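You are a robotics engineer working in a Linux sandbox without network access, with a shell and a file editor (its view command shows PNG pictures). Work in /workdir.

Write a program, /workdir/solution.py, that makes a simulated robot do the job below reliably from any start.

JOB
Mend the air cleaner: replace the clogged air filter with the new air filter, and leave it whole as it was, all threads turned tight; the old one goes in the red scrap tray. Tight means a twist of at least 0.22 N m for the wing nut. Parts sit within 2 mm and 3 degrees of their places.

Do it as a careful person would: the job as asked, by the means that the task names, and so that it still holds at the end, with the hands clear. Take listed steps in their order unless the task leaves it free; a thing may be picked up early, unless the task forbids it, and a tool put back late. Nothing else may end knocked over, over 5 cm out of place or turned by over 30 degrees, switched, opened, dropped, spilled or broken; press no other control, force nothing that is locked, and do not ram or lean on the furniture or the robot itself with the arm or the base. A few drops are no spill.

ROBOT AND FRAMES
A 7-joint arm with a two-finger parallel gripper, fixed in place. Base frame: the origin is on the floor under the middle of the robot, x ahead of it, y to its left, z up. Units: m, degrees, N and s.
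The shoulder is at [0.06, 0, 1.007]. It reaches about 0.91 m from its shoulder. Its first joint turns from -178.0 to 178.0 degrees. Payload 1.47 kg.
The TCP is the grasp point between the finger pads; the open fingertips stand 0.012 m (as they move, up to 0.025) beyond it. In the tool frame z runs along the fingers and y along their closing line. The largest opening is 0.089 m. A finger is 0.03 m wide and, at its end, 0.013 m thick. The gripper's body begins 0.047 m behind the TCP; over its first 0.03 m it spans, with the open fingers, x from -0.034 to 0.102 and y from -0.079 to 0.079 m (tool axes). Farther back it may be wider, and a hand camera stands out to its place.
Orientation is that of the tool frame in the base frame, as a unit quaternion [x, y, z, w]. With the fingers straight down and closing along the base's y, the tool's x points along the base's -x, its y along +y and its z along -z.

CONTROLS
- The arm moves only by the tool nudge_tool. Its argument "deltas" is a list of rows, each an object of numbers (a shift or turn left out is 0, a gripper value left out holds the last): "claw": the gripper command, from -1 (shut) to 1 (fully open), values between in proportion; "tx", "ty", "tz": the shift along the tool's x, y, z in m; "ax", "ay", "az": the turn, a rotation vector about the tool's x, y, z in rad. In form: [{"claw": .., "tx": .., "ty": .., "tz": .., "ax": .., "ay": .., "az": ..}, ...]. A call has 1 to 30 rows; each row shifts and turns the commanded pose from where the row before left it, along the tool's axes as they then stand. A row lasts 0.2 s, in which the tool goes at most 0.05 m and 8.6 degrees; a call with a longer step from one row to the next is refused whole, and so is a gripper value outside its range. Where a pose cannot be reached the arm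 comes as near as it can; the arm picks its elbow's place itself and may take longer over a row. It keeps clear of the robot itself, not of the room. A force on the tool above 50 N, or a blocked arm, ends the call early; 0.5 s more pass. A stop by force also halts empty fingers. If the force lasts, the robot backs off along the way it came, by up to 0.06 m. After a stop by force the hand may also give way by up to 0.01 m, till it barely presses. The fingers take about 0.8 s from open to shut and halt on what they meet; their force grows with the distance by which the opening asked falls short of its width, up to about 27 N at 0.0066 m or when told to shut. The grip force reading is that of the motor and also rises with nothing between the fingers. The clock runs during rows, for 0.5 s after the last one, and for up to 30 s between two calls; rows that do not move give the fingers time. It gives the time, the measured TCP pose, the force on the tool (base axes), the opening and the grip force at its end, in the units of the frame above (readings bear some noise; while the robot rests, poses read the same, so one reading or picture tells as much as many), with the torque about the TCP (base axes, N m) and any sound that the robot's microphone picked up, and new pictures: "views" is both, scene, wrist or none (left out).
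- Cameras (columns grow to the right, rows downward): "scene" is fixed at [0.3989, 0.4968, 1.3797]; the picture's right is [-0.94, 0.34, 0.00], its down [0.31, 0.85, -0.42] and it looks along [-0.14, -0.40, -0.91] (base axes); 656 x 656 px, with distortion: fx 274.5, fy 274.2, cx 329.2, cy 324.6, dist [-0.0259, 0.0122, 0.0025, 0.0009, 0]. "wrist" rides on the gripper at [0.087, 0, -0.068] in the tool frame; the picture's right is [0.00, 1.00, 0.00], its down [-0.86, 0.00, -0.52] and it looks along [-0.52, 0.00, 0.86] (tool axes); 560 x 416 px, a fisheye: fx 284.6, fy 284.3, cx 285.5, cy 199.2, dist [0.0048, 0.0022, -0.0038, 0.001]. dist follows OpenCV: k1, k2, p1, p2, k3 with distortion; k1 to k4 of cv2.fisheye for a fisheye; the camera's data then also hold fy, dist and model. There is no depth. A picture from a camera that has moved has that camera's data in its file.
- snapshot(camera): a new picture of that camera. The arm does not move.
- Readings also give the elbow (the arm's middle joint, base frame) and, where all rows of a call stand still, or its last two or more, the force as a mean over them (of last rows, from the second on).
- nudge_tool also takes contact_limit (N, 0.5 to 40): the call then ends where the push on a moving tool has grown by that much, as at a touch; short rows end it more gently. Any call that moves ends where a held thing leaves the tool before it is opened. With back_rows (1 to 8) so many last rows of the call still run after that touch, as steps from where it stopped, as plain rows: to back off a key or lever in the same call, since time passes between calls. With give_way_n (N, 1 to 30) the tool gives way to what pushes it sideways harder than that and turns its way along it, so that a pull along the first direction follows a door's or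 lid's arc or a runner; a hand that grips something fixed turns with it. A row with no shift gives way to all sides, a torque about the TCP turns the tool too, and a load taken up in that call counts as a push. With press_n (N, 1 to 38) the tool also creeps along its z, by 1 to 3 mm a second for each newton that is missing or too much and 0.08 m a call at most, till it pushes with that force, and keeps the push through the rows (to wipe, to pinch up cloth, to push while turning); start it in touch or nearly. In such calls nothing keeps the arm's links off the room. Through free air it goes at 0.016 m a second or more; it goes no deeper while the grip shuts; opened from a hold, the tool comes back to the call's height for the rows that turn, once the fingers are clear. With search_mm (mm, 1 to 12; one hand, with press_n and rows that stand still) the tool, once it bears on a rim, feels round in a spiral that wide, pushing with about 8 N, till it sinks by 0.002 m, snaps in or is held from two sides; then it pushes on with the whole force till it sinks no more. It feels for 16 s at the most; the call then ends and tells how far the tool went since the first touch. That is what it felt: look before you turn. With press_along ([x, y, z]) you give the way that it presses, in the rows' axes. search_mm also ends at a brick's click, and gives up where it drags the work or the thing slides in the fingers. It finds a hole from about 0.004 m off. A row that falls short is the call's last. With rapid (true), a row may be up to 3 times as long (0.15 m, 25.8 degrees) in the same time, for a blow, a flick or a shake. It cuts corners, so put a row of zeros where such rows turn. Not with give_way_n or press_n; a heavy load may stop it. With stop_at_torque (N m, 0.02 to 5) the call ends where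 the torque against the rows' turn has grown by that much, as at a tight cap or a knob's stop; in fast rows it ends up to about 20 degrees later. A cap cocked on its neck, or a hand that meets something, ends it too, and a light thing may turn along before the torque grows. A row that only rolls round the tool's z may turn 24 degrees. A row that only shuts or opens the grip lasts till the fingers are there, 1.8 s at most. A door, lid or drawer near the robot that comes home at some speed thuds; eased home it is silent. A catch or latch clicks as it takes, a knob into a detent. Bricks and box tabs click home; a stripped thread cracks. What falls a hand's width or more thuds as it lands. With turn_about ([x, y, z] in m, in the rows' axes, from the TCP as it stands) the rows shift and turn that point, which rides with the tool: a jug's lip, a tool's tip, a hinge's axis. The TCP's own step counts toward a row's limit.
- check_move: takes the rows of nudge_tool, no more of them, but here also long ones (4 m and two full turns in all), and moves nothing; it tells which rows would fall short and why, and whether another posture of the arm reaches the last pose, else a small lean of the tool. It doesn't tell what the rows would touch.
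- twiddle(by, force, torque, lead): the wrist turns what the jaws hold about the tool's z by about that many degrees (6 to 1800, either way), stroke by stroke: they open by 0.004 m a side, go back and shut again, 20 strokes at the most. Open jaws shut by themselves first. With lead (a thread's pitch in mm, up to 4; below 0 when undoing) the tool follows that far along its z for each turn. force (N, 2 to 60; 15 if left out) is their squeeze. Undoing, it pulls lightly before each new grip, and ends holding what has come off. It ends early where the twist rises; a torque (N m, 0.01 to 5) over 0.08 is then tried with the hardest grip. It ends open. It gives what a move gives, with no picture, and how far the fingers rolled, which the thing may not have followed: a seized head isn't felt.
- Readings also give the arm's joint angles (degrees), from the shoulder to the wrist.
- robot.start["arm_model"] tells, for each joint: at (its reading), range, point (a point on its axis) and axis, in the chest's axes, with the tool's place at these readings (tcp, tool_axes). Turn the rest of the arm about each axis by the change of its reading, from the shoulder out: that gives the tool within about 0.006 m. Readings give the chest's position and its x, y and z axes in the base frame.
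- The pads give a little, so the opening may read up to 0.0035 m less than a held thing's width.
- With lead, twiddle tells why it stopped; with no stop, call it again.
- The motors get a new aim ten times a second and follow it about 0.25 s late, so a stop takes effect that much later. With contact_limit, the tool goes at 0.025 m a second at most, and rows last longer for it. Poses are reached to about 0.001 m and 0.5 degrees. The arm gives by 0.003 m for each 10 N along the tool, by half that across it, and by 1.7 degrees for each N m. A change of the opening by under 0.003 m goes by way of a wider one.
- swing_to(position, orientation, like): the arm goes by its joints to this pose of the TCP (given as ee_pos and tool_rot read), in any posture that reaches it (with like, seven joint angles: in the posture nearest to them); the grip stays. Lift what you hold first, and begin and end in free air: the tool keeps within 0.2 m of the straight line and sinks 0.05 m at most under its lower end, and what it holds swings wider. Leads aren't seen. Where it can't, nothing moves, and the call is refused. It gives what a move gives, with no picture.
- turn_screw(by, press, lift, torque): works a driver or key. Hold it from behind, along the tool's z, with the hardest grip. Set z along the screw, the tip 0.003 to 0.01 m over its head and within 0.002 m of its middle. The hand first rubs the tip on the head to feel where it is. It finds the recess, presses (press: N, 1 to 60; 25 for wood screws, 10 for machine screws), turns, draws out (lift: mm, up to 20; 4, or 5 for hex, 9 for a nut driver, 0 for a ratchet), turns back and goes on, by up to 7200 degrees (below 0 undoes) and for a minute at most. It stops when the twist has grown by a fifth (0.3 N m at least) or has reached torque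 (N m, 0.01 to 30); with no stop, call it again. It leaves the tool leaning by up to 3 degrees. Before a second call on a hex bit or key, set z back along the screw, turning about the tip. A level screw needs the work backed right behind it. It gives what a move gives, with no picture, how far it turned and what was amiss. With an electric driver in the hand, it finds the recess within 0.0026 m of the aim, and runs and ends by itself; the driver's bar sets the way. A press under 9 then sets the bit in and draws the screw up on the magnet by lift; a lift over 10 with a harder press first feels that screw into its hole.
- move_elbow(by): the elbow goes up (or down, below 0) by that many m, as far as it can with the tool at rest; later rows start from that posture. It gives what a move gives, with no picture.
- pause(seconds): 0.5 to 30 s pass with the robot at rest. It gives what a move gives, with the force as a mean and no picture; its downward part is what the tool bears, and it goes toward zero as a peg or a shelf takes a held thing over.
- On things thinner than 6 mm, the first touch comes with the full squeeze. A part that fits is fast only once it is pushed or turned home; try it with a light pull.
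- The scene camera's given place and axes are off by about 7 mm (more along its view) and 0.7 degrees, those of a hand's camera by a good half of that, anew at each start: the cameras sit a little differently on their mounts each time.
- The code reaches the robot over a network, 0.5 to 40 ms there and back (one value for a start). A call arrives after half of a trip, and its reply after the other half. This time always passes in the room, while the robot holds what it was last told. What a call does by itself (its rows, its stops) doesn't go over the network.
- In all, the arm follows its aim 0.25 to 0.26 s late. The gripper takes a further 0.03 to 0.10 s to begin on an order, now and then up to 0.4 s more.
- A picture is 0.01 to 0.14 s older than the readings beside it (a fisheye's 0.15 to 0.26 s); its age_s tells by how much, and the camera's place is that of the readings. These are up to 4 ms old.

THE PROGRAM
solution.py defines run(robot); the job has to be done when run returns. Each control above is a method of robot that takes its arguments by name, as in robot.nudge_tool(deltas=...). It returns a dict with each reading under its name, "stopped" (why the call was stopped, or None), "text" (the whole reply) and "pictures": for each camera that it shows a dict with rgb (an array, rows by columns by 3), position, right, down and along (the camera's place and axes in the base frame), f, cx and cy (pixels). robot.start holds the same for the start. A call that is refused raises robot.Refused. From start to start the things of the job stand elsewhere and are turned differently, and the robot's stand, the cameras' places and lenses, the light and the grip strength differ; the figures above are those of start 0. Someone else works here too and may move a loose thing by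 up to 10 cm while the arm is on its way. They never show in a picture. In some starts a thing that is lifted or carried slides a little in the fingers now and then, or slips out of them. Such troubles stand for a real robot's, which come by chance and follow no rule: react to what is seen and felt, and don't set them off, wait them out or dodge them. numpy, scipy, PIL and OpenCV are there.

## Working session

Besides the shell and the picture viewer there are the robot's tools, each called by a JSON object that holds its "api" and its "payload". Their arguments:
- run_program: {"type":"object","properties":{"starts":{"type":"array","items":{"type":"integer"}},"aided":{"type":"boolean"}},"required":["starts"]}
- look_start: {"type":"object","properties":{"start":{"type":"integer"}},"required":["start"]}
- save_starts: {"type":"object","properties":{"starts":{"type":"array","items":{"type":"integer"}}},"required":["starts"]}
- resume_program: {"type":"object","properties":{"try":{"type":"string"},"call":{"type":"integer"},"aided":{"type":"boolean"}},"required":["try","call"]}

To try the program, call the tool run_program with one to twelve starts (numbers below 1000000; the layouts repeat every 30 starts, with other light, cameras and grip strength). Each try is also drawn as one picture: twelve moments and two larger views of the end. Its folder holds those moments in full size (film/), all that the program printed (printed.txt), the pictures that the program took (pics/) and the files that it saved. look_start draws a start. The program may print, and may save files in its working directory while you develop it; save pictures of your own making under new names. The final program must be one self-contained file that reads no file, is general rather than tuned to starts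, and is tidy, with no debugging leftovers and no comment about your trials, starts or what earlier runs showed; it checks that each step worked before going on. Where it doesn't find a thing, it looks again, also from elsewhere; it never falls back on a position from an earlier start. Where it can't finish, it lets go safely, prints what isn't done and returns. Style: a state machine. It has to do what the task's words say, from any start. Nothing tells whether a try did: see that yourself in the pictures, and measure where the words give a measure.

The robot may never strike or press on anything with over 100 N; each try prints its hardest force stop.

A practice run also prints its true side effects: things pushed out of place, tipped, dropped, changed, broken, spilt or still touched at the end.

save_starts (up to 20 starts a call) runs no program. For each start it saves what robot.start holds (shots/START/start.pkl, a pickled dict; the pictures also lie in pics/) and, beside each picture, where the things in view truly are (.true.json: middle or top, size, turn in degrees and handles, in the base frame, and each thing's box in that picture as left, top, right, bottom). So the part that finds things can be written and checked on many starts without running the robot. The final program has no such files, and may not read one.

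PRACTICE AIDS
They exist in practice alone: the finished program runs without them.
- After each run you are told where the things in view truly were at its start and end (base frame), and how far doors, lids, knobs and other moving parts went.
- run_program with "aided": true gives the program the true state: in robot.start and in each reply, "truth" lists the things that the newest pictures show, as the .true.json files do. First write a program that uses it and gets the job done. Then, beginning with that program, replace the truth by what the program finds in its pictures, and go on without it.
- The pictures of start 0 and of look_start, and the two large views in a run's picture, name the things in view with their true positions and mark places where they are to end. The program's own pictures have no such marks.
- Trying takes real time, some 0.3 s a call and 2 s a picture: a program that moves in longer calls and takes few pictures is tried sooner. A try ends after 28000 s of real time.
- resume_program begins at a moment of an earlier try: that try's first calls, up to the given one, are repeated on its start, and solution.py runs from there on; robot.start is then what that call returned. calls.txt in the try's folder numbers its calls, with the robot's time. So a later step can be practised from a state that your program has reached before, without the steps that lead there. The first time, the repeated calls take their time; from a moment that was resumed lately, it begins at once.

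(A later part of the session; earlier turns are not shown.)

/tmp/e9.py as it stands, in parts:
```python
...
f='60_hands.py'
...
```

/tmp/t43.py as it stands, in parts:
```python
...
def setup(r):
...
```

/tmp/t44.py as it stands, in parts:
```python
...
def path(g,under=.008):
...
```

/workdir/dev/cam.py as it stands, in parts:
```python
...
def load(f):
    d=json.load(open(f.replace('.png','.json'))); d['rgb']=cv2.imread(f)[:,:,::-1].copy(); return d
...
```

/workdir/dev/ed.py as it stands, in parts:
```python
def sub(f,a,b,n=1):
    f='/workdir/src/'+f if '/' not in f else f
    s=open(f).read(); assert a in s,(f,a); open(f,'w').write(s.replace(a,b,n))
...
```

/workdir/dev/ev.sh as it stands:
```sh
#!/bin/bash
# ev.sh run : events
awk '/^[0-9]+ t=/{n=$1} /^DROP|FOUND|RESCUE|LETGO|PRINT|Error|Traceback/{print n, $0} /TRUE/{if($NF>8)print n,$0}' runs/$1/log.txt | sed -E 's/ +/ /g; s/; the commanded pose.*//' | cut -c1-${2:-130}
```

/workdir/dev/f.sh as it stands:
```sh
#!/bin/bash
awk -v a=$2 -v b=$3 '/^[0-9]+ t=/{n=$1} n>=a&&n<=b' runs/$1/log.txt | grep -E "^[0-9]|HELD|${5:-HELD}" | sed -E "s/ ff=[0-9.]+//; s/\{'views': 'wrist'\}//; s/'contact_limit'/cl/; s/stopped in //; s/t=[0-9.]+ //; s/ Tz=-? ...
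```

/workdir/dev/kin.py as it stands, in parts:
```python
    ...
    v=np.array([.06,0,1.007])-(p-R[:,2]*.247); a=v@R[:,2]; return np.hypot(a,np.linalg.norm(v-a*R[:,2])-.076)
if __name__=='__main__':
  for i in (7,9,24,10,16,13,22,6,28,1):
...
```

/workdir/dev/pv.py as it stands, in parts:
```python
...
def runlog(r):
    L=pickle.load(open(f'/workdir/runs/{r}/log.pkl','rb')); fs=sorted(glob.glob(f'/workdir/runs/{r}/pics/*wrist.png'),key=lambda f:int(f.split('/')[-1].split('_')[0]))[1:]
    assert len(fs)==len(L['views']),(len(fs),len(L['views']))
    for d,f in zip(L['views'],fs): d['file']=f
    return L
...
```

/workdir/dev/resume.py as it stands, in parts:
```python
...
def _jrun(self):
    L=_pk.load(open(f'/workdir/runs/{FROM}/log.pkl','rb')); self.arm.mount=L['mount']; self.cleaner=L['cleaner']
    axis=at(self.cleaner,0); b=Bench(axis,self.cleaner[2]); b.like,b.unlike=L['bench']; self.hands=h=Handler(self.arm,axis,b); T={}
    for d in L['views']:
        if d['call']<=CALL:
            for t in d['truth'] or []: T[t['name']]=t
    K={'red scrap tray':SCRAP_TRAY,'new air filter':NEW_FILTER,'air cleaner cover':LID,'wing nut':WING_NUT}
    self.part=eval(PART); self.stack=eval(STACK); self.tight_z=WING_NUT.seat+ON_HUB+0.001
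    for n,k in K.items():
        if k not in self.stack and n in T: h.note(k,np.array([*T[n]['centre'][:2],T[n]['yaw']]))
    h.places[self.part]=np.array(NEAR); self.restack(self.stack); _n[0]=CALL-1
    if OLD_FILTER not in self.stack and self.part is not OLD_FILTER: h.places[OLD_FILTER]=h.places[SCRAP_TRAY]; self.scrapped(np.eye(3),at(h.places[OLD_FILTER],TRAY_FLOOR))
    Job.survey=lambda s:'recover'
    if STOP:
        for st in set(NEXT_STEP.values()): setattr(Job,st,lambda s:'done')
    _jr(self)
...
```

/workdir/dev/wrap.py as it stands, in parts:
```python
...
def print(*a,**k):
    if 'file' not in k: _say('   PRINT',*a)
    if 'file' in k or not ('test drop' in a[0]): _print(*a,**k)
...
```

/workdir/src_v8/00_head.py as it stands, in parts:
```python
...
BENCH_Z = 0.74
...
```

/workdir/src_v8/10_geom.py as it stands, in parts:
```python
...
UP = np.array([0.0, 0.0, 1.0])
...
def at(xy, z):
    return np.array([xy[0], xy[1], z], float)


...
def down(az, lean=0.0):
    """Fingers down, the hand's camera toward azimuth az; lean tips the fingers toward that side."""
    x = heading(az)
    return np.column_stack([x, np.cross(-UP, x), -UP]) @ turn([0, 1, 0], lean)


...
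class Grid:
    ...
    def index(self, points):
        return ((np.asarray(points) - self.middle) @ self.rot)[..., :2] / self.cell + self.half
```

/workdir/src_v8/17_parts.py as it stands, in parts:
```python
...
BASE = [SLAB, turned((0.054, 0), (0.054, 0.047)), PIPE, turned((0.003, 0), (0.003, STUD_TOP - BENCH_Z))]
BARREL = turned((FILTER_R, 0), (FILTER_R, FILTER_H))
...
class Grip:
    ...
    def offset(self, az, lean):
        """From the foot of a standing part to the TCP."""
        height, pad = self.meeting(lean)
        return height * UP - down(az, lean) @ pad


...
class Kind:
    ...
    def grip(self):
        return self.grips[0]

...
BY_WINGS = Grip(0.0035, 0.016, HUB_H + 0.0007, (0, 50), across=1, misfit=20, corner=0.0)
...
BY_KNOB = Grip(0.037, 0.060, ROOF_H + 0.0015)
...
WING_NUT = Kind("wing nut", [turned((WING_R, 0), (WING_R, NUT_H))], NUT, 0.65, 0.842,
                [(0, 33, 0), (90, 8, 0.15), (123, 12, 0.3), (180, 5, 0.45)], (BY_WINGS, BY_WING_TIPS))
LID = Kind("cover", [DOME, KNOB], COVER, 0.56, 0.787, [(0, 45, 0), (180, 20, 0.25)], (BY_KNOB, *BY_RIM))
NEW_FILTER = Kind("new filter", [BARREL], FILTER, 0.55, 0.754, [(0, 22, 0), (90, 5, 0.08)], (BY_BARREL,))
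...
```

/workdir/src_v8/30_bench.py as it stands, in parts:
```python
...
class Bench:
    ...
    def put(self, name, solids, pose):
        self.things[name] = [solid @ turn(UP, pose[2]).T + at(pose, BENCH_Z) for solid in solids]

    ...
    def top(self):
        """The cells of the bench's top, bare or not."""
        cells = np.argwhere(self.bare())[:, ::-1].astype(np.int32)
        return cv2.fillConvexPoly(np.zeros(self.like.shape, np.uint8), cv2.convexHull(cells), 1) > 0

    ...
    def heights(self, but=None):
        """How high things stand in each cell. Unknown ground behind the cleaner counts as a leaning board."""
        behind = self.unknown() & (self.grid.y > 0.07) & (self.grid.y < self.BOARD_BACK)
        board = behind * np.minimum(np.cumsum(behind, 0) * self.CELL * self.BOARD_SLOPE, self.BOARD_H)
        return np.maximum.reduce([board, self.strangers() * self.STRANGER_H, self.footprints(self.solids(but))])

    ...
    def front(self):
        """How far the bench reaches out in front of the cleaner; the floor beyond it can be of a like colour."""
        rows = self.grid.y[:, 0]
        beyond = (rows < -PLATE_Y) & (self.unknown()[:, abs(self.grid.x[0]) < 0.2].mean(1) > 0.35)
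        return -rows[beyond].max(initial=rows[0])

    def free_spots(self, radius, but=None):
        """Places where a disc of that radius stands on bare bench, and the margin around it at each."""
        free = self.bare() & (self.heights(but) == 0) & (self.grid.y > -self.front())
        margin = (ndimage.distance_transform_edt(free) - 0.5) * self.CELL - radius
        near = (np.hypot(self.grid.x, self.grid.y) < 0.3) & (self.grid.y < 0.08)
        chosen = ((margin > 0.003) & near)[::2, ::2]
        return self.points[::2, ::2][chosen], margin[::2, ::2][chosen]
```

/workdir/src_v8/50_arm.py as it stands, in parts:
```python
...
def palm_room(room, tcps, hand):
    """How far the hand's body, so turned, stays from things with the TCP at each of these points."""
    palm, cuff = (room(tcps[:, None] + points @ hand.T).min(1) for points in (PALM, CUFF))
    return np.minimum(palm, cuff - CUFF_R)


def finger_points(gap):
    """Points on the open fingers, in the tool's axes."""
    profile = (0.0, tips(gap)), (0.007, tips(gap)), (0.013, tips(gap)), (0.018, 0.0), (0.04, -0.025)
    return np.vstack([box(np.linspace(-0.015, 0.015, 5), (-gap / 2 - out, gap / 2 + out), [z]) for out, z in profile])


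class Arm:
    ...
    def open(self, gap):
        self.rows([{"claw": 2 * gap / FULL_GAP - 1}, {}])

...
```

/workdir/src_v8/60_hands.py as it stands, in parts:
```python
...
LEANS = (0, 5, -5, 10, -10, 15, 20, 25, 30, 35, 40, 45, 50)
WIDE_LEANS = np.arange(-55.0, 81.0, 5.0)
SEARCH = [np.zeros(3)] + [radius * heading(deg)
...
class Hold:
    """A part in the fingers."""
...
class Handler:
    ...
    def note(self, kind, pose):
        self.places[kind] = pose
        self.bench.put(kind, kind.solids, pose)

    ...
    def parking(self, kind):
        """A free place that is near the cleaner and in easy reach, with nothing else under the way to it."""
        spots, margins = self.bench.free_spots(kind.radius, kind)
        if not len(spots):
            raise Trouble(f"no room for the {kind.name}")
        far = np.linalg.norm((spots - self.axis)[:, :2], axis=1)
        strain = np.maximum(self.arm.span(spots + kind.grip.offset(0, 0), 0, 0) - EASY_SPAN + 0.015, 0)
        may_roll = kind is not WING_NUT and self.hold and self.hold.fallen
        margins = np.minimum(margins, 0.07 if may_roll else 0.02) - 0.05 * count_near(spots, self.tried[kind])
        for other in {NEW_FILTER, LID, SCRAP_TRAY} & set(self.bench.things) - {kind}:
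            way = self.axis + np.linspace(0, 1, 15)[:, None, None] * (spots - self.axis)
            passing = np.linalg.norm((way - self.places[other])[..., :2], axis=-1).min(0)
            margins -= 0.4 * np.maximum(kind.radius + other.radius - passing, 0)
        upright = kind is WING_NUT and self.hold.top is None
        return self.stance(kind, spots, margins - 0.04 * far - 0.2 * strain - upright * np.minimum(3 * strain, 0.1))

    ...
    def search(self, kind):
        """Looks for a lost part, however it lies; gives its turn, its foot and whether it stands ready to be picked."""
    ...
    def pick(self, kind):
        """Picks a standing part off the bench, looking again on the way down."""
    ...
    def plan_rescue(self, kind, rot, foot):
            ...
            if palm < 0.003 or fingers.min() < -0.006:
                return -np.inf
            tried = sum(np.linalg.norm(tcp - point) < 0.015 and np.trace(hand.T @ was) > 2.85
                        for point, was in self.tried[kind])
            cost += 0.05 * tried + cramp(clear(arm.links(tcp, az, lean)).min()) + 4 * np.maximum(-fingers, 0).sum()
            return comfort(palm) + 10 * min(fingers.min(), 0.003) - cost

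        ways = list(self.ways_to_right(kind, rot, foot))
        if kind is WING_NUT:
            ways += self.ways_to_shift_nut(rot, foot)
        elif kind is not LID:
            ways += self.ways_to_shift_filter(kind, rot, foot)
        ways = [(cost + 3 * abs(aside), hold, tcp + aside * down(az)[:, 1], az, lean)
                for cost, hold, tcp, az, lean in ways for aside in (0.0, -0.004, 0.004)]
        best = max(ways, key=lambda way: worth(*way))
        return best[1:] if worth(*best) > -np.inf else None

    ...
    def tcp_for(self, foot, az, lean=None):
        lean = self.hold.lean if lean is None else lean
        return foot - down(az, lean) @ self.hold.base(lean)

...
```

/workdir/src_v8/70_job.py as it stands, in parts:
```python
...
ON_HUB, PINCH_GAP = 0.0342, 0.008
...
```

```bash
cd /workdir; cat > /tmp/e92.py <<'E'
exec(open('/workdir/dev/ed.py').read())
sub('30_bench.py','''    def free_spots(self''','''    def inland(self, places):
        """How far places lie from the open edges of the bench."""
        ground = (self.top() & (self.grid.y > -self.front())) | (self.grid.y > 0.1)
        return pick(np.float32(ndimage.distance_transform_edt(ground) * self.CELL), self.grid.index(places))

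    def free_spots(self''')
sub('60_hands.py','''        """A free place that is near the cleaner and in easy reach, with nothing else under the way to it."""''','''        """A free place near the cleaner, in easy reach and off the edges, with nothing else under the way to it."""''')
sub('60_hands.py','''        for other in {NEW_FILTER, LID''','''        margins -= EDGE_COST * np.maximum(0.12 - self.bench.inland(spots), 0) * (kind is WING_NUT)
        for other in {NEW_FILTER, LID''')
sub('60_hands.py','''WIDE_LEANS = ''','''EDGE_COST = 0.3
WIDE_LEANS = ''')
E
python3 /tmp/e92.py; cat > /tmp/t96.py <<'E'
exec(open('/tmp/t43.py').read().split("if __name__")[0])
import os,re
RUNS={}
for r in sorted(os.listdir('runs')):
    m=re.match(r'(036|046|049|058|025|023)_start(\d+)',r)
    if m and r!='046_start128' and os.path.exists(f'runs/{r}/log.pkl'): RUNS[int(m[2])%30]=r
part=int(sys.argv[1])
for lay in sorted(RUNS)[part::2]:
    r='runs/'+RUNS[lay]; out=[]; L=pickle.load(open(r+'/log.pkl','rb'))
    for EDGE_COST in map(float,sys.argv[2:]):
        h=setup(r); b=h.bench; a=h.arm; B=lambda p:'%d,%d'%tuple(((at(p,0)-h.axis)@b.grid.rot)[:2]*1e3)
        b.put('cleaner',BASE+[s+(LID.seat-BENCH_Z)*UP for s in LID.solids],L['cleaner'])
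        def cl(kind,tcp,az,lean):
            room=b.room(b.heights(kind)); H=down(az,lean); return round(1e3*min(palm_room(room,tcp[None],H)[0],room(tcp+finger_points(kind.grip.opening)@H.T).min()))
        h.hold=Hold(WING_NUT,BY_WINGS,np.array([0,0,ON_HUB+.001]),0.0); f,az,lean=h.parking(WING_NUT); c=cl(WING_NUT,h.tcp_for(f,az,lean),az,lean); h.hold=None
        s=f"nut {B(f)} in{b.inland(f[None])[0]*1e3:.0f} c{c}"; h.note(WING_NUT,np.array([*f[:2],az]))
        b.put('cleaner',BASE+[BARREL+.014*UP],L['cleaner']); f,az,lean=h.parking(LID)
        out.append(s+f" lid {B(f)} c{cl(LID,f+BY_KNOB.offset(az,lean),az,lean)}")
    if len(set(out))>1 or int(re.search(r'in(\d+)',out[0])[1])<80: print(lay,'F',B(h.places[NEW_FILTER]),' | '.join(out),flush=True)
E
python3 /tmp/t96.py 0 0 0.3 0.6 > /tmp/o0 2>&1 & python3 /tmp/t96.py 1 0 0.3 0.6 > /tmp/o1 2>&1; wait; sort -n /tmp/o0 /tmp/o1
```

```text
                                                ^^^^^^
                                                ^^^^^^
    h.hold=Hold(WING_NUT,BY_WINGS,np.array([0,0,ON_HUB+.001]),0.0); f,az,lean=h.parking(WING_NUT); c=cl(WING_NUT,h.tcp_for(f,az,lean),az,lean); h.hold=None
    h.hold=Hold(WING_NUT,BY_WINGS,np.array([0,0,ON_HUB+.001]),0.0); f,az,lean=h.parking(WING_NUT); c=cl(WING_NUT,h.tcp_for(f,az,lean),az,lean); h.hold=None
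  File "/tmp/t96.py", line 15, in <module>
  File "/tmp/t96.py", line 15, in <module>
NameError: name 'ON_HUB' is not defined
NameError: name 'ON_HUB' is not defined
Traceback (most recent call last):
Traceback (most recent call last):
```

```bash
cd /workdir; sed -i 's/ON_HUB+.001/.0352/' /tmp/t96.py; python3 /tmp/t96.py 0 0 0.3 0.6 > /tmp/o0 2>&1 & python3 /tmp/t96.py 1 0 0.3 0.6 > /tmp/o1 2>&1; wait; sort -n /tmp/o0 /tmp/o1
```

```text
0 F -211,-79 nut 119,-109 in45 c26 lid -149,10 c31 | nut -169,0 in155 c26 lid -259,29 c25 | nut -169,0 in155 c26 lid -259,29 c25
4 F -164,-19 nut -20,-110 in45 c24 lid -260,39 c31 | nut -120,40 in195 c11 lid -260,39 c31 | nut -120,40 in195 c11 lid -260,39 c31
6 F -149,56 nut 270,-99 in45 c28 lid -150,-40 c28 | nut 270,-99 in45 c28 lid -150,-40 c28 | nut 260,-100 in55 c25 lid -150,-40 c28
8 F -169,52 nut 269,-99 in45 c25 lid -150,-50 c30 | nut -109,10 in165 c12 lid -149,-79 c35 | nut -109,10 in165 c12 lid -149,-79 c35
12 F -207,35 nut -120,-110 in45 c26 lid -210,-70 c38 | nut -160,-40 in115 c24 lid -250,-70 c28 | nut -160,-40 in115 c24 lid -250,-70 c28
17 F -207,-48 nut -80,-110 in45 c25 lid -149,40 c28 | nut -159,29 in185 c23 lid -250,60 c26 | nut -159,29 in185 c23 lid -250,60 c26
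18 F -250,5 nut -120,-110 in45 c26 lid -150,40 c27 | nut -130,-50 in105 c22 lid -150,50 c35 | nut -120,30 in185 c13 lid -150,-70 c43
19 F -271,-31 nut -119,-109 in45 c31 lid -149,10 c34 | nut -120,10 in165 c24 lid -159,-79 c42 | nut -120,10 in165 c24 lid -159,-79 c42
20 F -143,21 nut 270,70 in45 c18 lid -149,-80 c29 | nut -190,69 in225 c13 lid -149,-80 c29 | nut -190,69 in225 c13 lid -149,-80 c29
22 F -183,74 nut 120,-69 in85 c23 lid -150,-30 c30 | nut 119,0 in155 c22 lid -150,-30 c30 | nut 119,0 in155 c22 lid -150,-30 c30
24 F -242,-18 nut 110,-110 in45 c26 lid -150,39 c43 | nut 120,0 in155 c22 lid -150,39 c43 | nut 120,0 in155 c22 lid -150,39 c43
25 F -178,-28 nut 119,-109 in45 c26 lid -149,70 c25 | nut -119,19 in175 c12 lid -209,70 c25 | nut -119,19 in175 c12 lid -209,70 c25
27 F -179,43 nut 110,-40 in115 c17 lid -150,-59 c28 | nut 110,-29 in125 c17 lid -150,-59 c28 | nut 110,-29 in125 c17 lid -150,-59 c28
29 F -152,-69 nut -19,-110 in45 c24 lid -150,40 c39 | nut 120,70 in195 c19 lid -150,40 c39 | nut 120,70 in195 c19 lid -150,40 c39
```

```bash
cd /workdir; python3 - <<'E'
exec(open('/workdir/dev/ed.py').read())
sub('60_hands.py',' * (kind is WING_NUT)\n        for other','\n        for other')
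E
python3 /tmp/t96.py 0 0 0.2 0.3 > /tmp/o0 2>&1 & python3 /tmp/t96.py 1 0 0.2 0.3 > /tmp/o1 2>&1; wait; sort -n /tmp/o0 /tmp/o1
```

```text
0 F -211,-79 nut 119,-109 in45 c26 lid -149,10 c31 | nut -169,0 in155 c26 lid -259,29 c25 | nut -169,0 in155 c26 lid -259,29 c25
1 F -165,27 nut -120,-30 in125 c11 lid -200,-70 c41 | nut -120,-30 in125 c11 lid -200,-70 c41 | nut -120,-30 in125 c11 lid -220,-60 c29
4 F -164,-19 nut -20,-110 in45 c24 lid -260,39 c31 | nut -120,40 in195 c11 lid -260,39 c31 | nut -120,40 in195 c11 lid -260,39 c31
5 F -160,-7 nut -130,69 in225 c12 lid -130,-90 c27 | nut -130,69 in225 c12 lid -280,70 c22 | nut -130,69 in225 c12 lid -280,70 c22
6 F -149,56 nut 270,-99 in45 c28 lid -150,-40 c28 | nut 270,-99 in45 c28 lid -150,-40 c28 | nut 270,-99 in45 c28 lid -150,-40 c28
8 F -169,52 nut 269,-99 in45 c25 lid -150,-50 c30 | nut 260,-100 in55 c28 lid -150,-50 c30 | nut -109,10 in165 c12 lid -180,-50 c36
12 F -207,35 nut -120,-110 in45 c26 lid -210,-70 c38 | nut -160,-40 in115 c24 lid -250,-70 c28 | nut -160,-40 in115 c24 lid -250,-70 c28
15 F -172,59 nut 110,70 in209 c15 lid -150,-50 c32 | nut 110,70 in209 c15 lid -150,-50 c32 | nut 110,70 in209 c15 lid -150,-39 c28
17 F -207,-48 nut -80,-110 in45 c25 lid -149,40 c28 | nut -159,29 in185 c23 lid -250,60 c26 | nut -159,29 in185 c23 lid -250,60 c26
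18 F -250,5 nut -120,-110 in45 c26 lid -150,40 c27 | nut -129,-60 in95 c28 lid -150,40 c27 | nut -130,-50 in105 c22 lid -150,50 c35
19 F -271,-31 nut -119,-109 in45 c31 lid -149,10 c34 | nut -120,10 in165 c24 lid -169,-69 c30 | nut -120,10 in165 c24 lid -169,-69 c30
20 F -143,21 nut 270,70 in45 c18 lid -149,-80 c29 | nut 270,70 in45 c18 lid -149,-80 c29 | nut -190,69 in225 c13 lid -149,-80 c29
21 F -271,-49 nut -130,29 in185 c30 lid -149,-70 c42 | nut -130,29 in185 c30 lid -159,-60 c31 | nut -130,29 in185 c30 lid -159,-60 c31
22 F -183,74 nut 120,-69 in85 c23 lid -150,-30 c30 | nut 119,0 in155 c22 lid -150,-30 c30 | nut 119,0 in155 c22 lid -150,-30 c30
23 F -241,72 nut -129,0 in155 c16 lid -210,-50 c31 | nut -129,0 in155 c16 lid -219,-40 c27 | nut -129,0 in155 c16 lid -220,-29 c29
24 F -242,-18 nut 110,-110 in45 c26 lid -150,39 c43 | nut 120,0 in155 c22 lid -150,39 c43 | nut 120,0 in155 c22 lid -150,39 c43
25 F -178,-28 nut 119,-109 in45 c26 lid -149,70 c25 | nut -119,19 in175 c12 lid -209,70 c25 | nut -119,19 in175 c12 lid -209,70 c25
27 F -179,43 nut 110,-40 in115 c17 lid -150,-59 c28 | nut 110,-29 in125 c17 lid -150,-59 c28 | nut 110,-29 in125 c17 lid -150,-59 c28
29 F -152,-69 nut -19,-110 in45 c24 lid -150,40 c39 | nut 120,70 in195 c19 lid -150,40 c39 | nut 120,70 in195 c19 lid -150,40 c39
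```

```bash
cd /workdir; python3 - <<'E'
exec(open('/workdir/dev/ed.py').read())
sub('60_hands.py','''        margins -= EDGE_COST * np.maximum(0.12 - self.bench.inland(spots), 0)
''','''        if kind is WING_NUT:
            margins -= 0.3 * np.maximum(0.12 - self.bench.inland(spots), 0)
''')
sub('60_hands.py','EDGE_COST = 0.3\n','')
E
diff <(cat src/*.py) /tmp/final_053.py; dev/mk.sh
```

```text
773,777d772
<     def inland(self, places):
<         """How far places lie from the open edges of the bench."""
<         ground = (self.top() & (self.grid.y > -self.front())) | (self.grid.y > 0.1)
<         return pick(np.float32(ndimage.distance_transform_edt(ground) * self.CELL), self.grid.index(places))
< 
1134c1129
<         """A free place near the cleaner, in easy reach and off the edges, with nothing else under the way to it."""
---
>         """A free place that is near the cleaner and in easy reach, with nothing else under the way to it."""
1142,1143d1136
<         if kind is WING_NUT:
<             margins -= 0.3 * np.maximum(0.12 - self.bench.inland(spots), 0)
```

{"api": "run_program", "payload": {"starts": [210,214,218,222,227,228,229,230,232,234,235,239], "aided": true}}

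```text
start 210: the program ran to its end; ended at 627 s after 372 calls; force stops 0; side effects: none; picture: runs/060_start210/film.png
truly, at the start (base frame, m): new air filter middle [0.506, 0.442, 0.775], turned -76.0 degrees; air cleaner cover middle [0.585, 0.23, 0.814], turned -90.0 degrees; wing nut middle [0.585, 0.23, 0.851], turned -90.0 degrees; scrap top [0.591, 0.022, 0.744], turned -82.0 degrees; red scrap tray middle [0.591, 0.022, 0.756], turned -82.0 degrees
truly, at the end (base frame, m): air cleaner cover middle [0.585, 0.23, 0.814], turned -91.0 degrees; wing nut middle [0.585, 0.23, 0.851], turned -69.0 degrees; clogged air filter middle [0.593, 0.02, 0.779], turned -90.0 degrees; scrap top [0.591, 0.022, 0.744], turned -82.0 degrees; air cleaner leaflet middle [0.793, 0.235, 0.873], turned -90.0 degrees; red scrap tray middle [0.591, 0.022, 0.756], turned -82.0 degrees; short socket wrench middle [0.65, 0.62, 0.807], turned 0.0 degrees; oil plunger middle [0.52, 0.594, 0.756], turned -90.0 degrees
The air cleaner is mended.

start 214: the program ran to its end; ended at 616 s after 352 calls; force stops 0; side effects: none; picture: runs/060_start214/film.png
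truly, at the start (base frame, m): new air filter middle [0.193, 0.538, 0.775], turned -105.0 degrees; air cleaner cover middle [0.322, 0.435, 0.814], turned -45.0 degrees; wing nut middle [0.322, 0.435, 0.851], turned -45.0 degrees; scrap top [0.437, 0.285, 0.744], turned -43.0 degrees; air cleaner leaflet middle [0.423, 0.61, 0.873], turned -47.0 degrees; red scrap tray middle [0.437, 0.285, 0.756], turned -43.0 degrees; short socket wrench middle [0.092, 0.757, 0.807], turned 45.0 degrees
truly, at the end (base frame, m): air cleaner cover middle [0.322, 0.434, 0.814], turned -45.0 degrees; wing nut middle [0.322, 0.435, 0.851], turned -33.0 degrees; clogged air filter middle [0.436, 0.285, 0.779], turned -45.0 degrees; scrap top [0.437, 0.285, 0.744], turned -43.0 degrees; air cleaner leaflet middle [0.423, 0.61, 0.873], turned -47.0 degrees; red scrap tray middle [0.437, 0.285, 0.756], turned -43.0 degrees; short socket wrench middle [0.092, 0.757, 0.807], turned 45.0 degrees; oil plunger middle [0.019, 0.646, 0.756], turned -45.0 degrees; rotor screw middle [-0.008, 0.673, 0.755], turned -45.0 degrees
The air cleaner is mended.

start 218: the program ran to its end; ended at 684 s after 405 calls; force stops 0; side effects: none; picture: runs/060_start218/film.png
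truly, at the start (base frame, m): new air filter middle [0.115, -0.68, 0.775], turned 25.0 degrees; air cleaner cover middle [0.272, -0.598, 0.814], turned 45.0 degrees; wing nut middle [0.272, -0.598, 0.851], turned 45.0 degrees; scrap top [0.401, -0.449, 0.744], turned 61.0 degrees; air cleaner leaflet middle [0.111, -0.429, 0.873], turned 46.0 degrees; red scrap tray middle [0.401, -0.449, 0.756], turned 61.0 degrees
truly, at the end (base frame, m): air cleaner cover middle [0.272, -0.597, 0.814], turned 45.0 degrees; wing nut middle [0.272, -0.598, 0.851], turned 180.0 degrees; clogged air filter middle [0.401, -0.449, 0.779], turned 60.0 degrees; scrap top [0.401, -0.449, 0.744], turned 61.0 degrees; air cleaner leaflet middle [0.111, -0.429, 0.873], turned 46.0 degrees; red scrap tray middle [0.401, -0.449, 0.756], turned 61.0 degrees; short socket wrench middle [-0.049, -0.827, 0.807], turned 135.0 degrees; oil plunger middle [0.061, -0.901, 0.756], turned 45.0 degrees; rotor screw middle [0.034, -0.928, 0.755], turned 45.0 degrees
The air cleaner is mended.

start 222: the program ran to its end; ended at 702 s after 417 calls; force stops 0; side effects: none; picture: runs/060_start222/film.png
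truly, at the start (base frame, m): new air filter middle [0.112, 0.572, 0.775], turned 168.0 degrees; air cleaner cover middle [0.32, 0.535, 0.814], turned 0.0 degrees; wing nut middle [0.32, 0.535, 0.851], turned 0.0 degrees; scrap top [0.504, 0.507, 0.744], turned -2.0 degrees; red scrap tray middle [0.504, 0.507, 0.756], turned -2.0 degrees
truly, at the end (base frame, m): air cleaner cover middle [0.319, 0.535, 0.814], turned -1.0 degrees; wing nut middle [0.32, 0.535, 0.851], turned -69.0 degrees; clogged air filter middle [0.504, 0.507, 0.779], turned 0.0 degrees; scrap top [0.504, 0.507, 0.744], turned -2.0 degrees; air cleaner leaflet middle [0.326, 0.766, 0.873], turned -1.0 degrees; red scrap tray middle [0.504, 0.507, 0.756], turned -2.0 degrees; short socket wrench middle [-0.07, 0.6, 0.807], turned 90.0 degrees; oil plunger middle [-0.044, 0.47, 0.756], turned 0.0 degrees; rotor screw middle [-0.082, 0.47, 0.755], turned 0.0 degrees
The air cleaner is mended.

start 227: the program ran to its end; ended at 767 s after 436 calls; force stops 0; side effects: none; picture: runs/060_start227/film.png
truly, at the start (base frame, m): new air filter middle [0.385, 0.587, 0.775], turned 12.0 degrees; air cleaner cover middle [0.435, 0.38, 0.814], turned -90.0 degrees; wing nut middle [0.435, 0.38, 0.851], turned -90.0 degrees; scrap top [0.426, 0.178, 0.744], turned -96.0 degrees; red scrap tray middle [0.426, 0.178, 0.756], turned -96.0 degrees; air cleaner leaflet middle [0.67, 0.381, 0.873], turned -89.0 degrees
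truly, at the end (base frame, m): air cleaner cover middle [0.435, 0.38, 0.814], turned -90.0 degrees; wing nut middle [0.435, 0.38, 0.851], turned 131.0 degrees; clogged air filter middle [0.427, 0.178, 0.779], turned -90.0 degrees; scrap top [0.426, 0.178, 0.744], turned -96.0 degrees; air cleaner leaflet middle [0.67, 0.381, 0.873], turned -89.0 degrees; red scrap tray middle [0.426, 0.178, 0.756], turned -96.0 degrees; short socket wrench middle [0.5, 0.77, 0.807], turned 0.0 degrees; oil plunger middle [0.37, 0.744, 0.756], turned -90.0 degrees; rotor screw middle [0.37, 0.782, 0.755], turned -90.0 degrees
scrap_old: a part slipped out of the fingers
fit_filter: a part slipped out of the fingers
The air cleaner is mended.

start 228: the program ran to its end; ended at 632 s after 364 calls; force stops 0; side effects: none; picture: runs/060_start228/film.png
truly, at the start (base frame, m): new air filter middle [0.439, 0.531, 0.775], turned 166.0 degrees; air cleaner cover middle [0.435, 0.28, 0.814], turned -90.0 degrees; wing nut middle [0.435, 0.28, 0.851], turned -90.0 degrees; scrap top [0.453, 0.074, 0.744], turned -82.0 degrees
truly, at the end (base frame, m): air cleaner cover middle [0.435, 0.281, 0.814], turned -90.0 degrees; wing nut middle [0.435, 0.28, 0.851], turned 122.0 degrees; clogged air filter middle [0.455, 0.073, 0.779], turned -90.0 degrees; scrap top [0.453, 0.074, 0.744], turned -82.0 degrees; air cleaner leaflet middle [0.67, 0.277, 0.873], turned -88.0 degrees; red scrap tray middle [0.453, 0.074, 0.756], turned -82.0 degrees; short socket wrench middle [0.5, 0.67, 0.807], turned 0.0 degrees; oil plunger middle [0.37, 0.644, 0.756], turned -90.0 degrees; rotor screw middle [0.37, 0.682, 0.755], turned -90.0 degrees
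The air cleaner is mended.

start 229: the program ran to its end; ended at 607 s after 355 calls; force stops 0; side effects: none; picture: runs/060_start229/film.png
truly, at the start (base frame, m): new air filter middle [0.678, -0.25, 0.775], turned 22.0 degrees; air cleaner cover middle [0.506, -0.463, 0.814], turned -135.0 degrees; wing nut middle [0.506, -0.463, 0.851], turned -135.0 degrees; scrap top [0.381, -0.592, 0.744], turned -133.0 degrees; oil plunger middle [0.717, -0.16, 0.756], turned -135.0 degrees; short socket wrench middle [0.827, -0.233, 0.807], turned -45.0 degrees
truly, at the end (base frame, m): air cleaner cover middle [0.506, -0.463, 0.814], turned -136.0 degrees; wing nut middle [0.506, -0.463, 0.851], turned 45.0 degrees; clogged air filter middle [0.377, -0.595, 0.779], turned -134.0 degrees; scrap top [0.381, -0.592, 0.744], turned -133.0 degrees; air cleaner leaflet middle [0.667, -0.617, 0.873], turned -137.0 degrees; red scrap tray middle [0.381, -0.592, 0.756], turned -133.0 degrees; short socket wrench middle [0.827, -0.233, 0.807], turned -45.0 degrees; oil plunger middle [0.717, -0.16, 0.756], turned -135.0 degrees
The air cleaner is mended.

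start 230: the program ran to its end; ended at 678 s after 410 calls; force stops 0; side effects: none; picture: runs/060_start230/film.png
truly, at the start (base frame, m): new air filter middle [0.594, -0.424, 0.775], turned 137.0 degrees; air cleaner cover middle [0.615, -0.28, 0.814], turned 90.0 degrees; wing nut middle [0.615, -0.28, 0.851], turned 90.0 degrees; scrap top [0.655, -0.105, 0.744], turned 97.0 degrees; air cleaner leaflet middle [0.394, -0.211, 0.873], turned 92.0 degrees
truly, at the end (base frame, m): air cleaner cover middle [0.615, -0.28, 0.814], turned 90.0 degrees; wing nut middle [0.615, -0.28, 0.851], turned -121.0 degrees; clogged air filter middle [0.654, -0.102, 0.779], turned 90.0 degrees; scrap top [0.655, -0.105, 0.744], turned 97.0 degrees; air cleaner leaflet middle [0.394, -0.211, 0.873], turned 92.0 degrees; red scrap tray middle [0.655, -0.105, 0.756], turned 97.0 degrees; short socket wrench middle [0.55, -0.67, 0.807], turned 180.0 degrees; oil plunger middle [0.68, -0.644, 0.756], turned 90.0 degrees; rotor screw middle [0.68, -0.682, 0.755], turned 90.0 degrees
The air cleaner is mended.

start 232: the program ran to its end; ended at 832 s after 479 calls; force stops 0; side effects: none; picture: runs/060_start232/film.png
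truly, at the start (base frame, m): new air filter middle [0.78, -0.016, 0.775], turned -50.0 degrees; air cleaner cover middle [0.704, 0.166, 0.814], turned 135.0 degrees; wing nut middle [0.704, 0.166, 0.851], turned 135.0 degrees; scrap top [0.529, 0.309, 0.744], turned 134.0 degrees; air cleaner leaflet middle [0.503, 0.037, 0.873], turned 133.0 degrees
truly, at the end (base frame, m): air cleaner cover middle [0.703, 0.166, 0.814], turned 126.0 degrees; wing nut middle [0.704, 0.166, 0.851], turned -79.0 degrees; clogged air filter middle [0.526, 0.313, 0.779], turned 135.0 degrees; scrap top [0.529, 0.309, 0.744], turned 134.0 degrees; air cleaner leaflet middle [0.503, 0.037, 0.873], turned 133.0 degrees; red scrap tray middle [0.529, 0.309, 0.756], turned 134.0 degrees; short socket wrench middle [0.933, -0.155, 0.807], turned -135.0 degrees; oil plunger middle [1.007, -0.045, 0.756], turned 135.0 degrees
fit_cover: the fingers did not close on the cover
The air cleaner is mended.

start 234: the program ran to its end; ended at 631 s after 379 calls; force stops 0; side effects: none; picture: runs/060_start234/film.png
truly, at the start (base frame, m): new air filter middle [0.631, -0.473, 0.775], turned 71.0 degrees; air cleaner cover middle [0.615, -0.23, 0.814], turned 90.0 degrees; wing nut middle [0.615, -0.23, 0.851], turned 90.0 degrees; scrap top [0.643, -0.006, 0.744], turned 91.0 degrees; air cleaner leaflet middle [0.403, -0.273, 0.873], turned 89.0 degrees
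truly, at the end (base frame, m): air cleaner cover middle [0.615, -0.23, 0.814], turned 90.0 degrees; wing nut middle [0.615, -0.23, 0.851], turned -131.0 degrees; clogged air filter middle [0.644, 0.0, 0.779], turned 180.0 degrees; scrap top [0.643, -0.006, 0.744], turned 91.0 degrees; air cleaner leaflet middle [0.403, -0.273, 0.873], turned 89.0 degrees; red scrap tray middle [0.643, -0.006, 0.756], turned 91.0 degrees; short socket wrench middle [0.55, -0.62, 0.807], turned 180.0 degrees; oil plunger middle [0.68, -0.594, 0.756], turned 90.0 degrees
The air cleaner is mended.

start 235: the program ran to its end; ended at 639 s after 388 calls; force stops 0; side effects: none; picture: runs/060_start235/film.png
truly, at the start (base frame, m): new air filter middle [0.034, 0.683, 0.775], turned 162.0 degrees; air cleaner cover middle [0.18, 0.576, 0.814], turned -45.0 degrees; wing nut middle [0.18, 0.576, 0.851], turned -45.0 degrees; scrap top [0.318, 0.484, 0.744], turned -32.0 degrees; red scrap tray middle [0.318, 0.484, 0.756], turned -32.0 degrees
truly, at the end (base frame, m): air cleaner cover middle [0.18, 0.576, 0.814], turned -46.0 degrees; wing nut middle [0.18, 0.576, 0.851], turned -16.0 degrees; clogged air filter middle [0.32, 0.486, 0.779], turned -45.0 degrees; red scrap tray middle [0.318, 0.484, 0.756], turned -32.0 degrees; air cleaner leaflet middle [0.356, 0.739, 0.873], turned -46.0 degrees; short socket wrench middle [-0.049, 0.898, 0.807], turned 45.0 degrees; oil plunger middle [-0.123, 0.788, 0.756], turned -45.0 degrees; rotor screw middle [-0.15, 0.815, 0.755], turned -45.0 degrees
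The air cleaner is mended.

start 239: the program ran to its end; ended at 683 s after 400 calls; force stops 0; side effects: none; picture: runs/060_start239/film.png
truly, at the start (base frame, m): new air filter middle [0.566, 0.433, 0.775], turned 19.0 degrees; air cleaner cover middle [0.635, 0.28, 0.814], turned -90.0 degrees; wing nut middle [0.635, 0.28, 0.851], turned -90.0 degrees; scrap top [0.593, 0.064, 0.744], turned -93.0 degrees
truly, at the end (base frame, m): air cleaner cover middle [0.634, 0.28, 0.814], turned -89.0 degrees; wing nut middle [0.635, 0.28, 0.851], turned -78.0 degrees; clogged air filter middle [0.59, 0.06, 0.779], turned -106.0 degrees; scrap top [0.593, 0.064, 0.744], turned -93.0 degrees; air cleaner leaflet middle [0.863, 0.37, 0.873], turned -86.0 degrees; red scrap tray middle [0.593, 0.064, 0.756], turned -93.0 degrees; short socket wrench middle [0.7, 0.67, 0.807], turned 0.0 degrees; oil plunger middle [0.57, 0.644, 0.756], turned -90.0 degrees
The air cleaner is mended.
```

```bash
cd /workdir && ls && dev/ev.sh 060_start232 | head -100
```

```text
dev
lay.py
pics
runs
shots
solution.py
src
src_v1
src_v2
src_v3
src_v4
src_v5
src_v6
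src_v7
src_v8
start0
244 PRINT fit_cover: the fingers did not close on the cover
255 FOUND cover [813 13 768] tilt 0 toward 156 merit 0.76 from axis 189
261 FOUND cover [813 13 768] tilt 0 toward -159 merit 0.76 from axis 188
269 RESCUE cover grip 0 against 15 lean 15 gap 37.7
278 LETGO lean 30 of 15
479 PRINT The air cleaner is mended.
```

```bash
cd /workdir && cat src/*.py > solution.py && python3 dev/unused.py solution.py; awk 'length>120' solution.py | wc -l; wc -l solution.py; diff /tmp/final_053.py solution.py
```

```text
0
1925 solution.py
772a773,777
>     def inland(self, places):
>         """How far places lie from the open edges of the bench."""
>         ground = (self.top() & (self.grid.y > -self.front())) | (self.grid.y > 0.1)
>         return pick(np.float32(ndimage.distance_transform_edt(ground) * self.CELL), self.grid.index(places))
> 
1129c1134
<         """A free place that is near the cleaner and in easy reach, with nothing else under the way to it."""
---
>         """A free place near the cleaner, in easy reach and off the edges, with nothing else under the way to it."""
1136a1142,1143
>         if kind is WING_NUT:
>             margins -= 0.3 * np.maximum(0.12 - self.bench.inland(spots), 0)
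```

```bash
cd /workdir && dev/f.sh 060_start232 225 280 | cut -c1-220
```

```text
225 fit_part/insert/release/rise/feel 12 {cl: 12.0} p=[705.4 166.1 878.0] az=29.7 L=9.6 gap=74.1 F=[-1.3 1.3 -0.6] q3=16 q7=-11 
226 fit_part/insert/release/rise/go/go 5 p=[705.2 166.1 939.6] az=29.7 L=9.6 gap=73.5 F=[0.2 -0.0 0.0] q3=16 q7=-11 
227 fit_part/pick/travel/go/go 7 p=[702.6 166.5 940.1] az=0.2 L=25.2 gap=74.0 F=[0.3 0.0 0.0] q3=6 q7=27 
228 fit_part/pick/travel/go/go 8 p=[833.3 81.2 941.5] az=-0.2 L=25.0 gap=73.7 F=[0.2 -0.0 -0.1] q3=6 q7=12 
229 fit_part/pick/travel move_elbow {'by': 0.2} p=[833.3 81.4 941.9] az=-0.0 L=25.0 gap=73.7 F=[0.0 0.5 0.7] q3=6 q7=12 
230 fit_part/pick/travel/feel 5 {cl: 5.0} p=[832.3 86.5 918.9] az=-0.2 L=25.2 gap=73.9 F=[-0.6 -0.3 -0.4] q3=6 q7=12 
231 fit_part/pick/look 1 p=[832.2 86.7 918.8] az=-0.2 L=25.2 gap=73.9 F=[-0.1 -0.2 -0.1] q3=6 q7=12 
232 fit_part/pick/travel move_elbow {'by': 0.2} p=[832.2 86.8 918.7] az=-0.2 L=25.2 gap=73.9 F=[-0.8 -0.4 0.2] q3=6 q7=12 
233 fit_part/pick/travel/feel 13 {cl: 5.0} p=[831.5 82.9 853.3] az=-0.2 L=25.1 gap=73.5 F=[-0.2 -0.1 -0.2] q3=6 q7=13 
234 fit_part/pick/look 1 p=[831.6 82.8 853.8] az=-0.2 L=25.2 gap=73.5 F=[0.4 -0.1 0.0] q3=6 q7=13 
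235 fit_part/pick/grasp/travel/go 3 p=[832.4 82.5 848.9] az=0.4 L=24.8 gap=73.9 F=[0.1 -0.2 -0.1] q3=6 q7=13 
236 fit_part/pick/grasp/open 2 p=[832.4 82.4 849.0] az=0.4 L=24.8 gap=60.1 F=[0.1 -0.1 -0.2] q3=6 q7=13 
237 fit_part/pick/grasp/settle/go 3 p=[833.1 82.1 838.9] az=-0.1 L=25.0 gap=60.1 F=[-0.3 -0.0 -0.2] q3=6 q7=13 
238 fit_part/pick/grasp/feel 8 {cl: 3.0} p=[831.2 81.7 807.7] az=-0.2 L=24.8 gap=59.6 F=[-0.3 0.5 -0.2] q3=4 q7=14 
239 fit_part/pick/grasp/settle/go 3 p=[832.2 83.3 810.5] az=0.4 L=25.2 gap=60.0 F=[-0.0 0.0 -0.3] q3=5 q7=13 
240 fit_part/pick/grasp/settle 3 p=[832.9 82.3 810.4] az=0.4 L=25.2 gap=59.4 F=[0.0 0.0 0.0] q3=5 q7=13 
241 fit_part/pick/grasp/settle 3 p=[832.3 83.2 809.8] az=0.4 L=25.2 gap=59.4 F=[-0.3 0.1 -0.2] q3=5 q7=13 
242 fit_part/pick/grasp/settle 3 p=[833.0 82.3 809.6] az=0.4 L=25.2 gap=59.4 F=[0.0 -0.3 0.1] q3=5 q7=13 
243 fit_part/pick/grasp/settle 3 p=[833.1 82.3 809.7] az=0.4 L=25.2 gap=59.4 F=[-0.1 0.1 0.1] q3=5 q7=13 
244 fit_part/pick/grasp/shut 3 p=[833.0 82.4 809.7] az=0.4 L=25.2 gap=0.0 F=[-0.0 -0.1 0.2] q3=5 q7=13 
245 withdraw/open 2 p=[833.0 82.4 809.7] az=0.4 L=25.2 gap=14.9 F=[-0.3 0.0 -0.2] q3=5 q7=13 
246 withdraw/rise/feel 6 {cl: 12.0} p=[832.4 83.7 834.5] az=0.4 L=25.2 gap=14.9 F=[-0.3 -0.6 0.1] q3=5 q7=13 
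247 withdraw/rise/go/go 6 p=[833.6 85.3 939.5] az=0.4 L=25.0 gap=14.9 F=[-0.1 0.1 -0.0] q3=6 q7=11 
248 search/look_round/travel/go/go 8 p=[702.1 163.7 943.4] az=0.4 L=25.2 gap=14.9 F=[-0.6 -0.2 -0.1] q3=4 q7=26 
249 search/look_round/travel/go/go 12 p=[704.5 168.3 936.6] az=-68.8 L=30.0 gap=14.9 F=[0.1 -0.1 0.2] q3=-15 q7=97 
250 search/look_round/travel/go/go 6 p=[760.1 74.5 966.4] az=-69.3 L=29.9 gap=14.9 F=[-0.1 -0.2 -0.3] q3=-16 q7=86 
251 search/look_round/look 1 p=[760.0 74.6 966.6] az=-69.3 L=29.9 gap=14.9 F=[-0.0 0.1 0.1] q3=-16 q7=86 
252 search/look_round/go/go 13 p=[835.3 80.9 963.3] az=6.1 L=24.0 gap=14.9 F=[0.1 0.3 0.4] q3=12 q7=4 
253 search/look_round/look 1 p=[835.3 80.9 963.4] az=6.1 L=24.0 gap=14.9 F=[0.0 -0.2 0.1] q3=12 q7=4 
254 search/look_round/go/go 13 p=[761.6 75.2 964.8] az=81.2 L=30.1 gap=14.9 F=[-0.6 0.1 0.0] q3=40 q7=-78 
255 search/look_round/look 1 p=[761.6 75.1 964.9] az=81.2 L=30.1 gap=14.9 F=[0.1 0.3 0.1] q3=40 q7=-78 
256 search/look_round/travel/go/go 4 p=[769.0 35.0 964.0] az=77.9 L=29.7 gap=14.9 F=[0.0 -0.3 0.2] q3=39 q7=-78 
257 search/look_round/look 1 p=[769.0 34.9 964.0] az=77.9 L=29.7 gap=14.9 F=[0.2 0.3 -0.3] q3=39 q7=-78 
258 search/look_round/go/go 13 p=[835.8 35.1 966.6] az=2.4 L=24.1 gap=14.9 F=[-0.1 0.3 0.2] q3=10 q7=4 
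259 search/look_round/look 1 p=[835.8 35.1 966.6] az=2.4 L=24.1 gap=14.9 F=[-0.1 0.0 -0.2] q3=10 q7=4 
260 search/look_round/go/go 12 p=[767.2 32.3 965.4] az=-72.1 L=30.5 gap=14.9 F=[-0.3 -0.1 0.1] q3=-14 q7=86 
261 search/look_round/look 1 p=[767.3 32.2 965.3] az=-72.1 L=30.5 gap=14.9 F=[0.3 0.1 -0.3] q3=-14 q7=86 
262 rescue/open 2 p=[767.3 32.2 965.3] az=-72.1 L=30.5 gap=60.5 F=[-0.1 -0.1 0.1] q3=-14 q7=86 
263 rescue/travel/go/go 8 p=[704.0 166.6 940.5] az=-72.1 L=30.5 gap=60.5 F=[-0.1 -0.1 0.2] q3=-13 q7=100 
264 rescue/travel/go/go 15 p=[703.6 167.6 939.9] az=20.6 L=15.0 gap=60.5 F=[-0.2 0.1 0.1] q3=14 q7=-3 
265 rescue/travel/go/go 9 p=[796.5 5.8 941.8] az=20.6 L=15.1 gap=60.5 F=[0.2 -0.2 0.3] q3=12 q7=-20 
266 rescue/travel/feel 15 {cl: 5.0} p=[798.8 8.3 869.8] az=20.4 L=14.7 gap=60.5 F=[0.0 1.4 0.0] q3=11 q7=-20 
267 rescue/settle 3 p=[798.9 8.0 871.2] az=20.4 L=14.7 gap=60.5 F=[-0.1 0.2 0.1] q3=11 q7=-20 
268 rescue/feel 22 {cl: 2.0} p=[814.8 15.0 809.9] az=20.6 L=15.1 gap=60.5 F=[0.2 -1.4 0.4] q3=11 q7=-20 
269 rescue/shut 3 p=[814.7 15.0 809.9] az=20.5 L=15.1 gap=37.7 F=[-0.1 0.1 0.2] q3=11 q7=-19 
270 rescue/lift/rise/feel 6 {cl: 12.0} p=[814.6 15.7 835.0] az=20.6 L=15.1 gap=37.7 F=[0.0 -1.0 -0.3] q3=11 q7=-19 
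271 rescue/lift/rise/go/go 7 p=[800.1 14.5 961.4] az=20.5 L=15.1 gap=37.7 F=[-0.2 0.4 -0.3] q3=11 q7=-19 
272 rescue/lift/check_hold/look 1 p=[800.1 14.5 961.2] az=20.6 L=15.1 gap=37.7 F=[0.2 0.3 -0.8] q3=11 q7=-19 
 HELD air cleaner cover [-14.0 -0.6 39.9] yaw 135.0 tilt 0
273 park/carry/travel/go/go 5 p=[856.8 75.7 964.4] az=15.1 L=30.0 gap=37.7 F=[0.4 0.2 -0.3] q3=10 q7=-10 
274 park/carry/check_hold/look 1 p=[856.8 75.6 964.2] az=15.1 L=30.0 gap=37.7 F=[0.2 0.1 -0.6] q3=10 q7=-10 
 HELD air cleaner cover [-13.2 -0.3 39.9] yaw 129.0 tilt 15
275 park/set_down/travel move_elbow {'by': 0.2} p=[856.8 75.6 964.2] az=15.1 L=30.0 gap=37.7 F=[-0.1 -0.2 -0.2] q3=10 q7=-10 
276 park/set_down/travel/feel 24 {cl: 5.0} p=[858.5 70.7 849.3] az=15.1 L=30.0 gap=37.7 F=[-0.2 0.3 -1.2] q3=10 q7=-11 
277 park/set_down/check_hold/look 1 p=[858.5 70.8 849.4] az=15.1 L=30.0 gap=37.7 F=[0.2 0.1 -0.9] q3=10 q7=-11 
 HELD air cleaner cover [-14.0 -0.3 39.7] yaw 129.0 tilt 15
278 park/set_down/feel 25 {cl: 2.0} p=[857.6 72.2 818.8] az=15.1 L=30.0 gap=37.7 F=[0.6 -0.1 -0.1] q3=10 q7=-11 STOP row 17: touch
279 park/set_down/release/open 2 p=[857.7 72.0 819.5] az=15.1 L=30.0 gap=60.0 F=[-0.4 0.3 -0.2] q3=10 q7=-11 
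280 park/set_down/release/rise/feel 6 {cl: 12.0} p=[857.2 71.6 844.9] az=15.1 L=30.0 gap=60.0 F=[0.2 -0.2 -0.6] q3=10 q7=-11 
```

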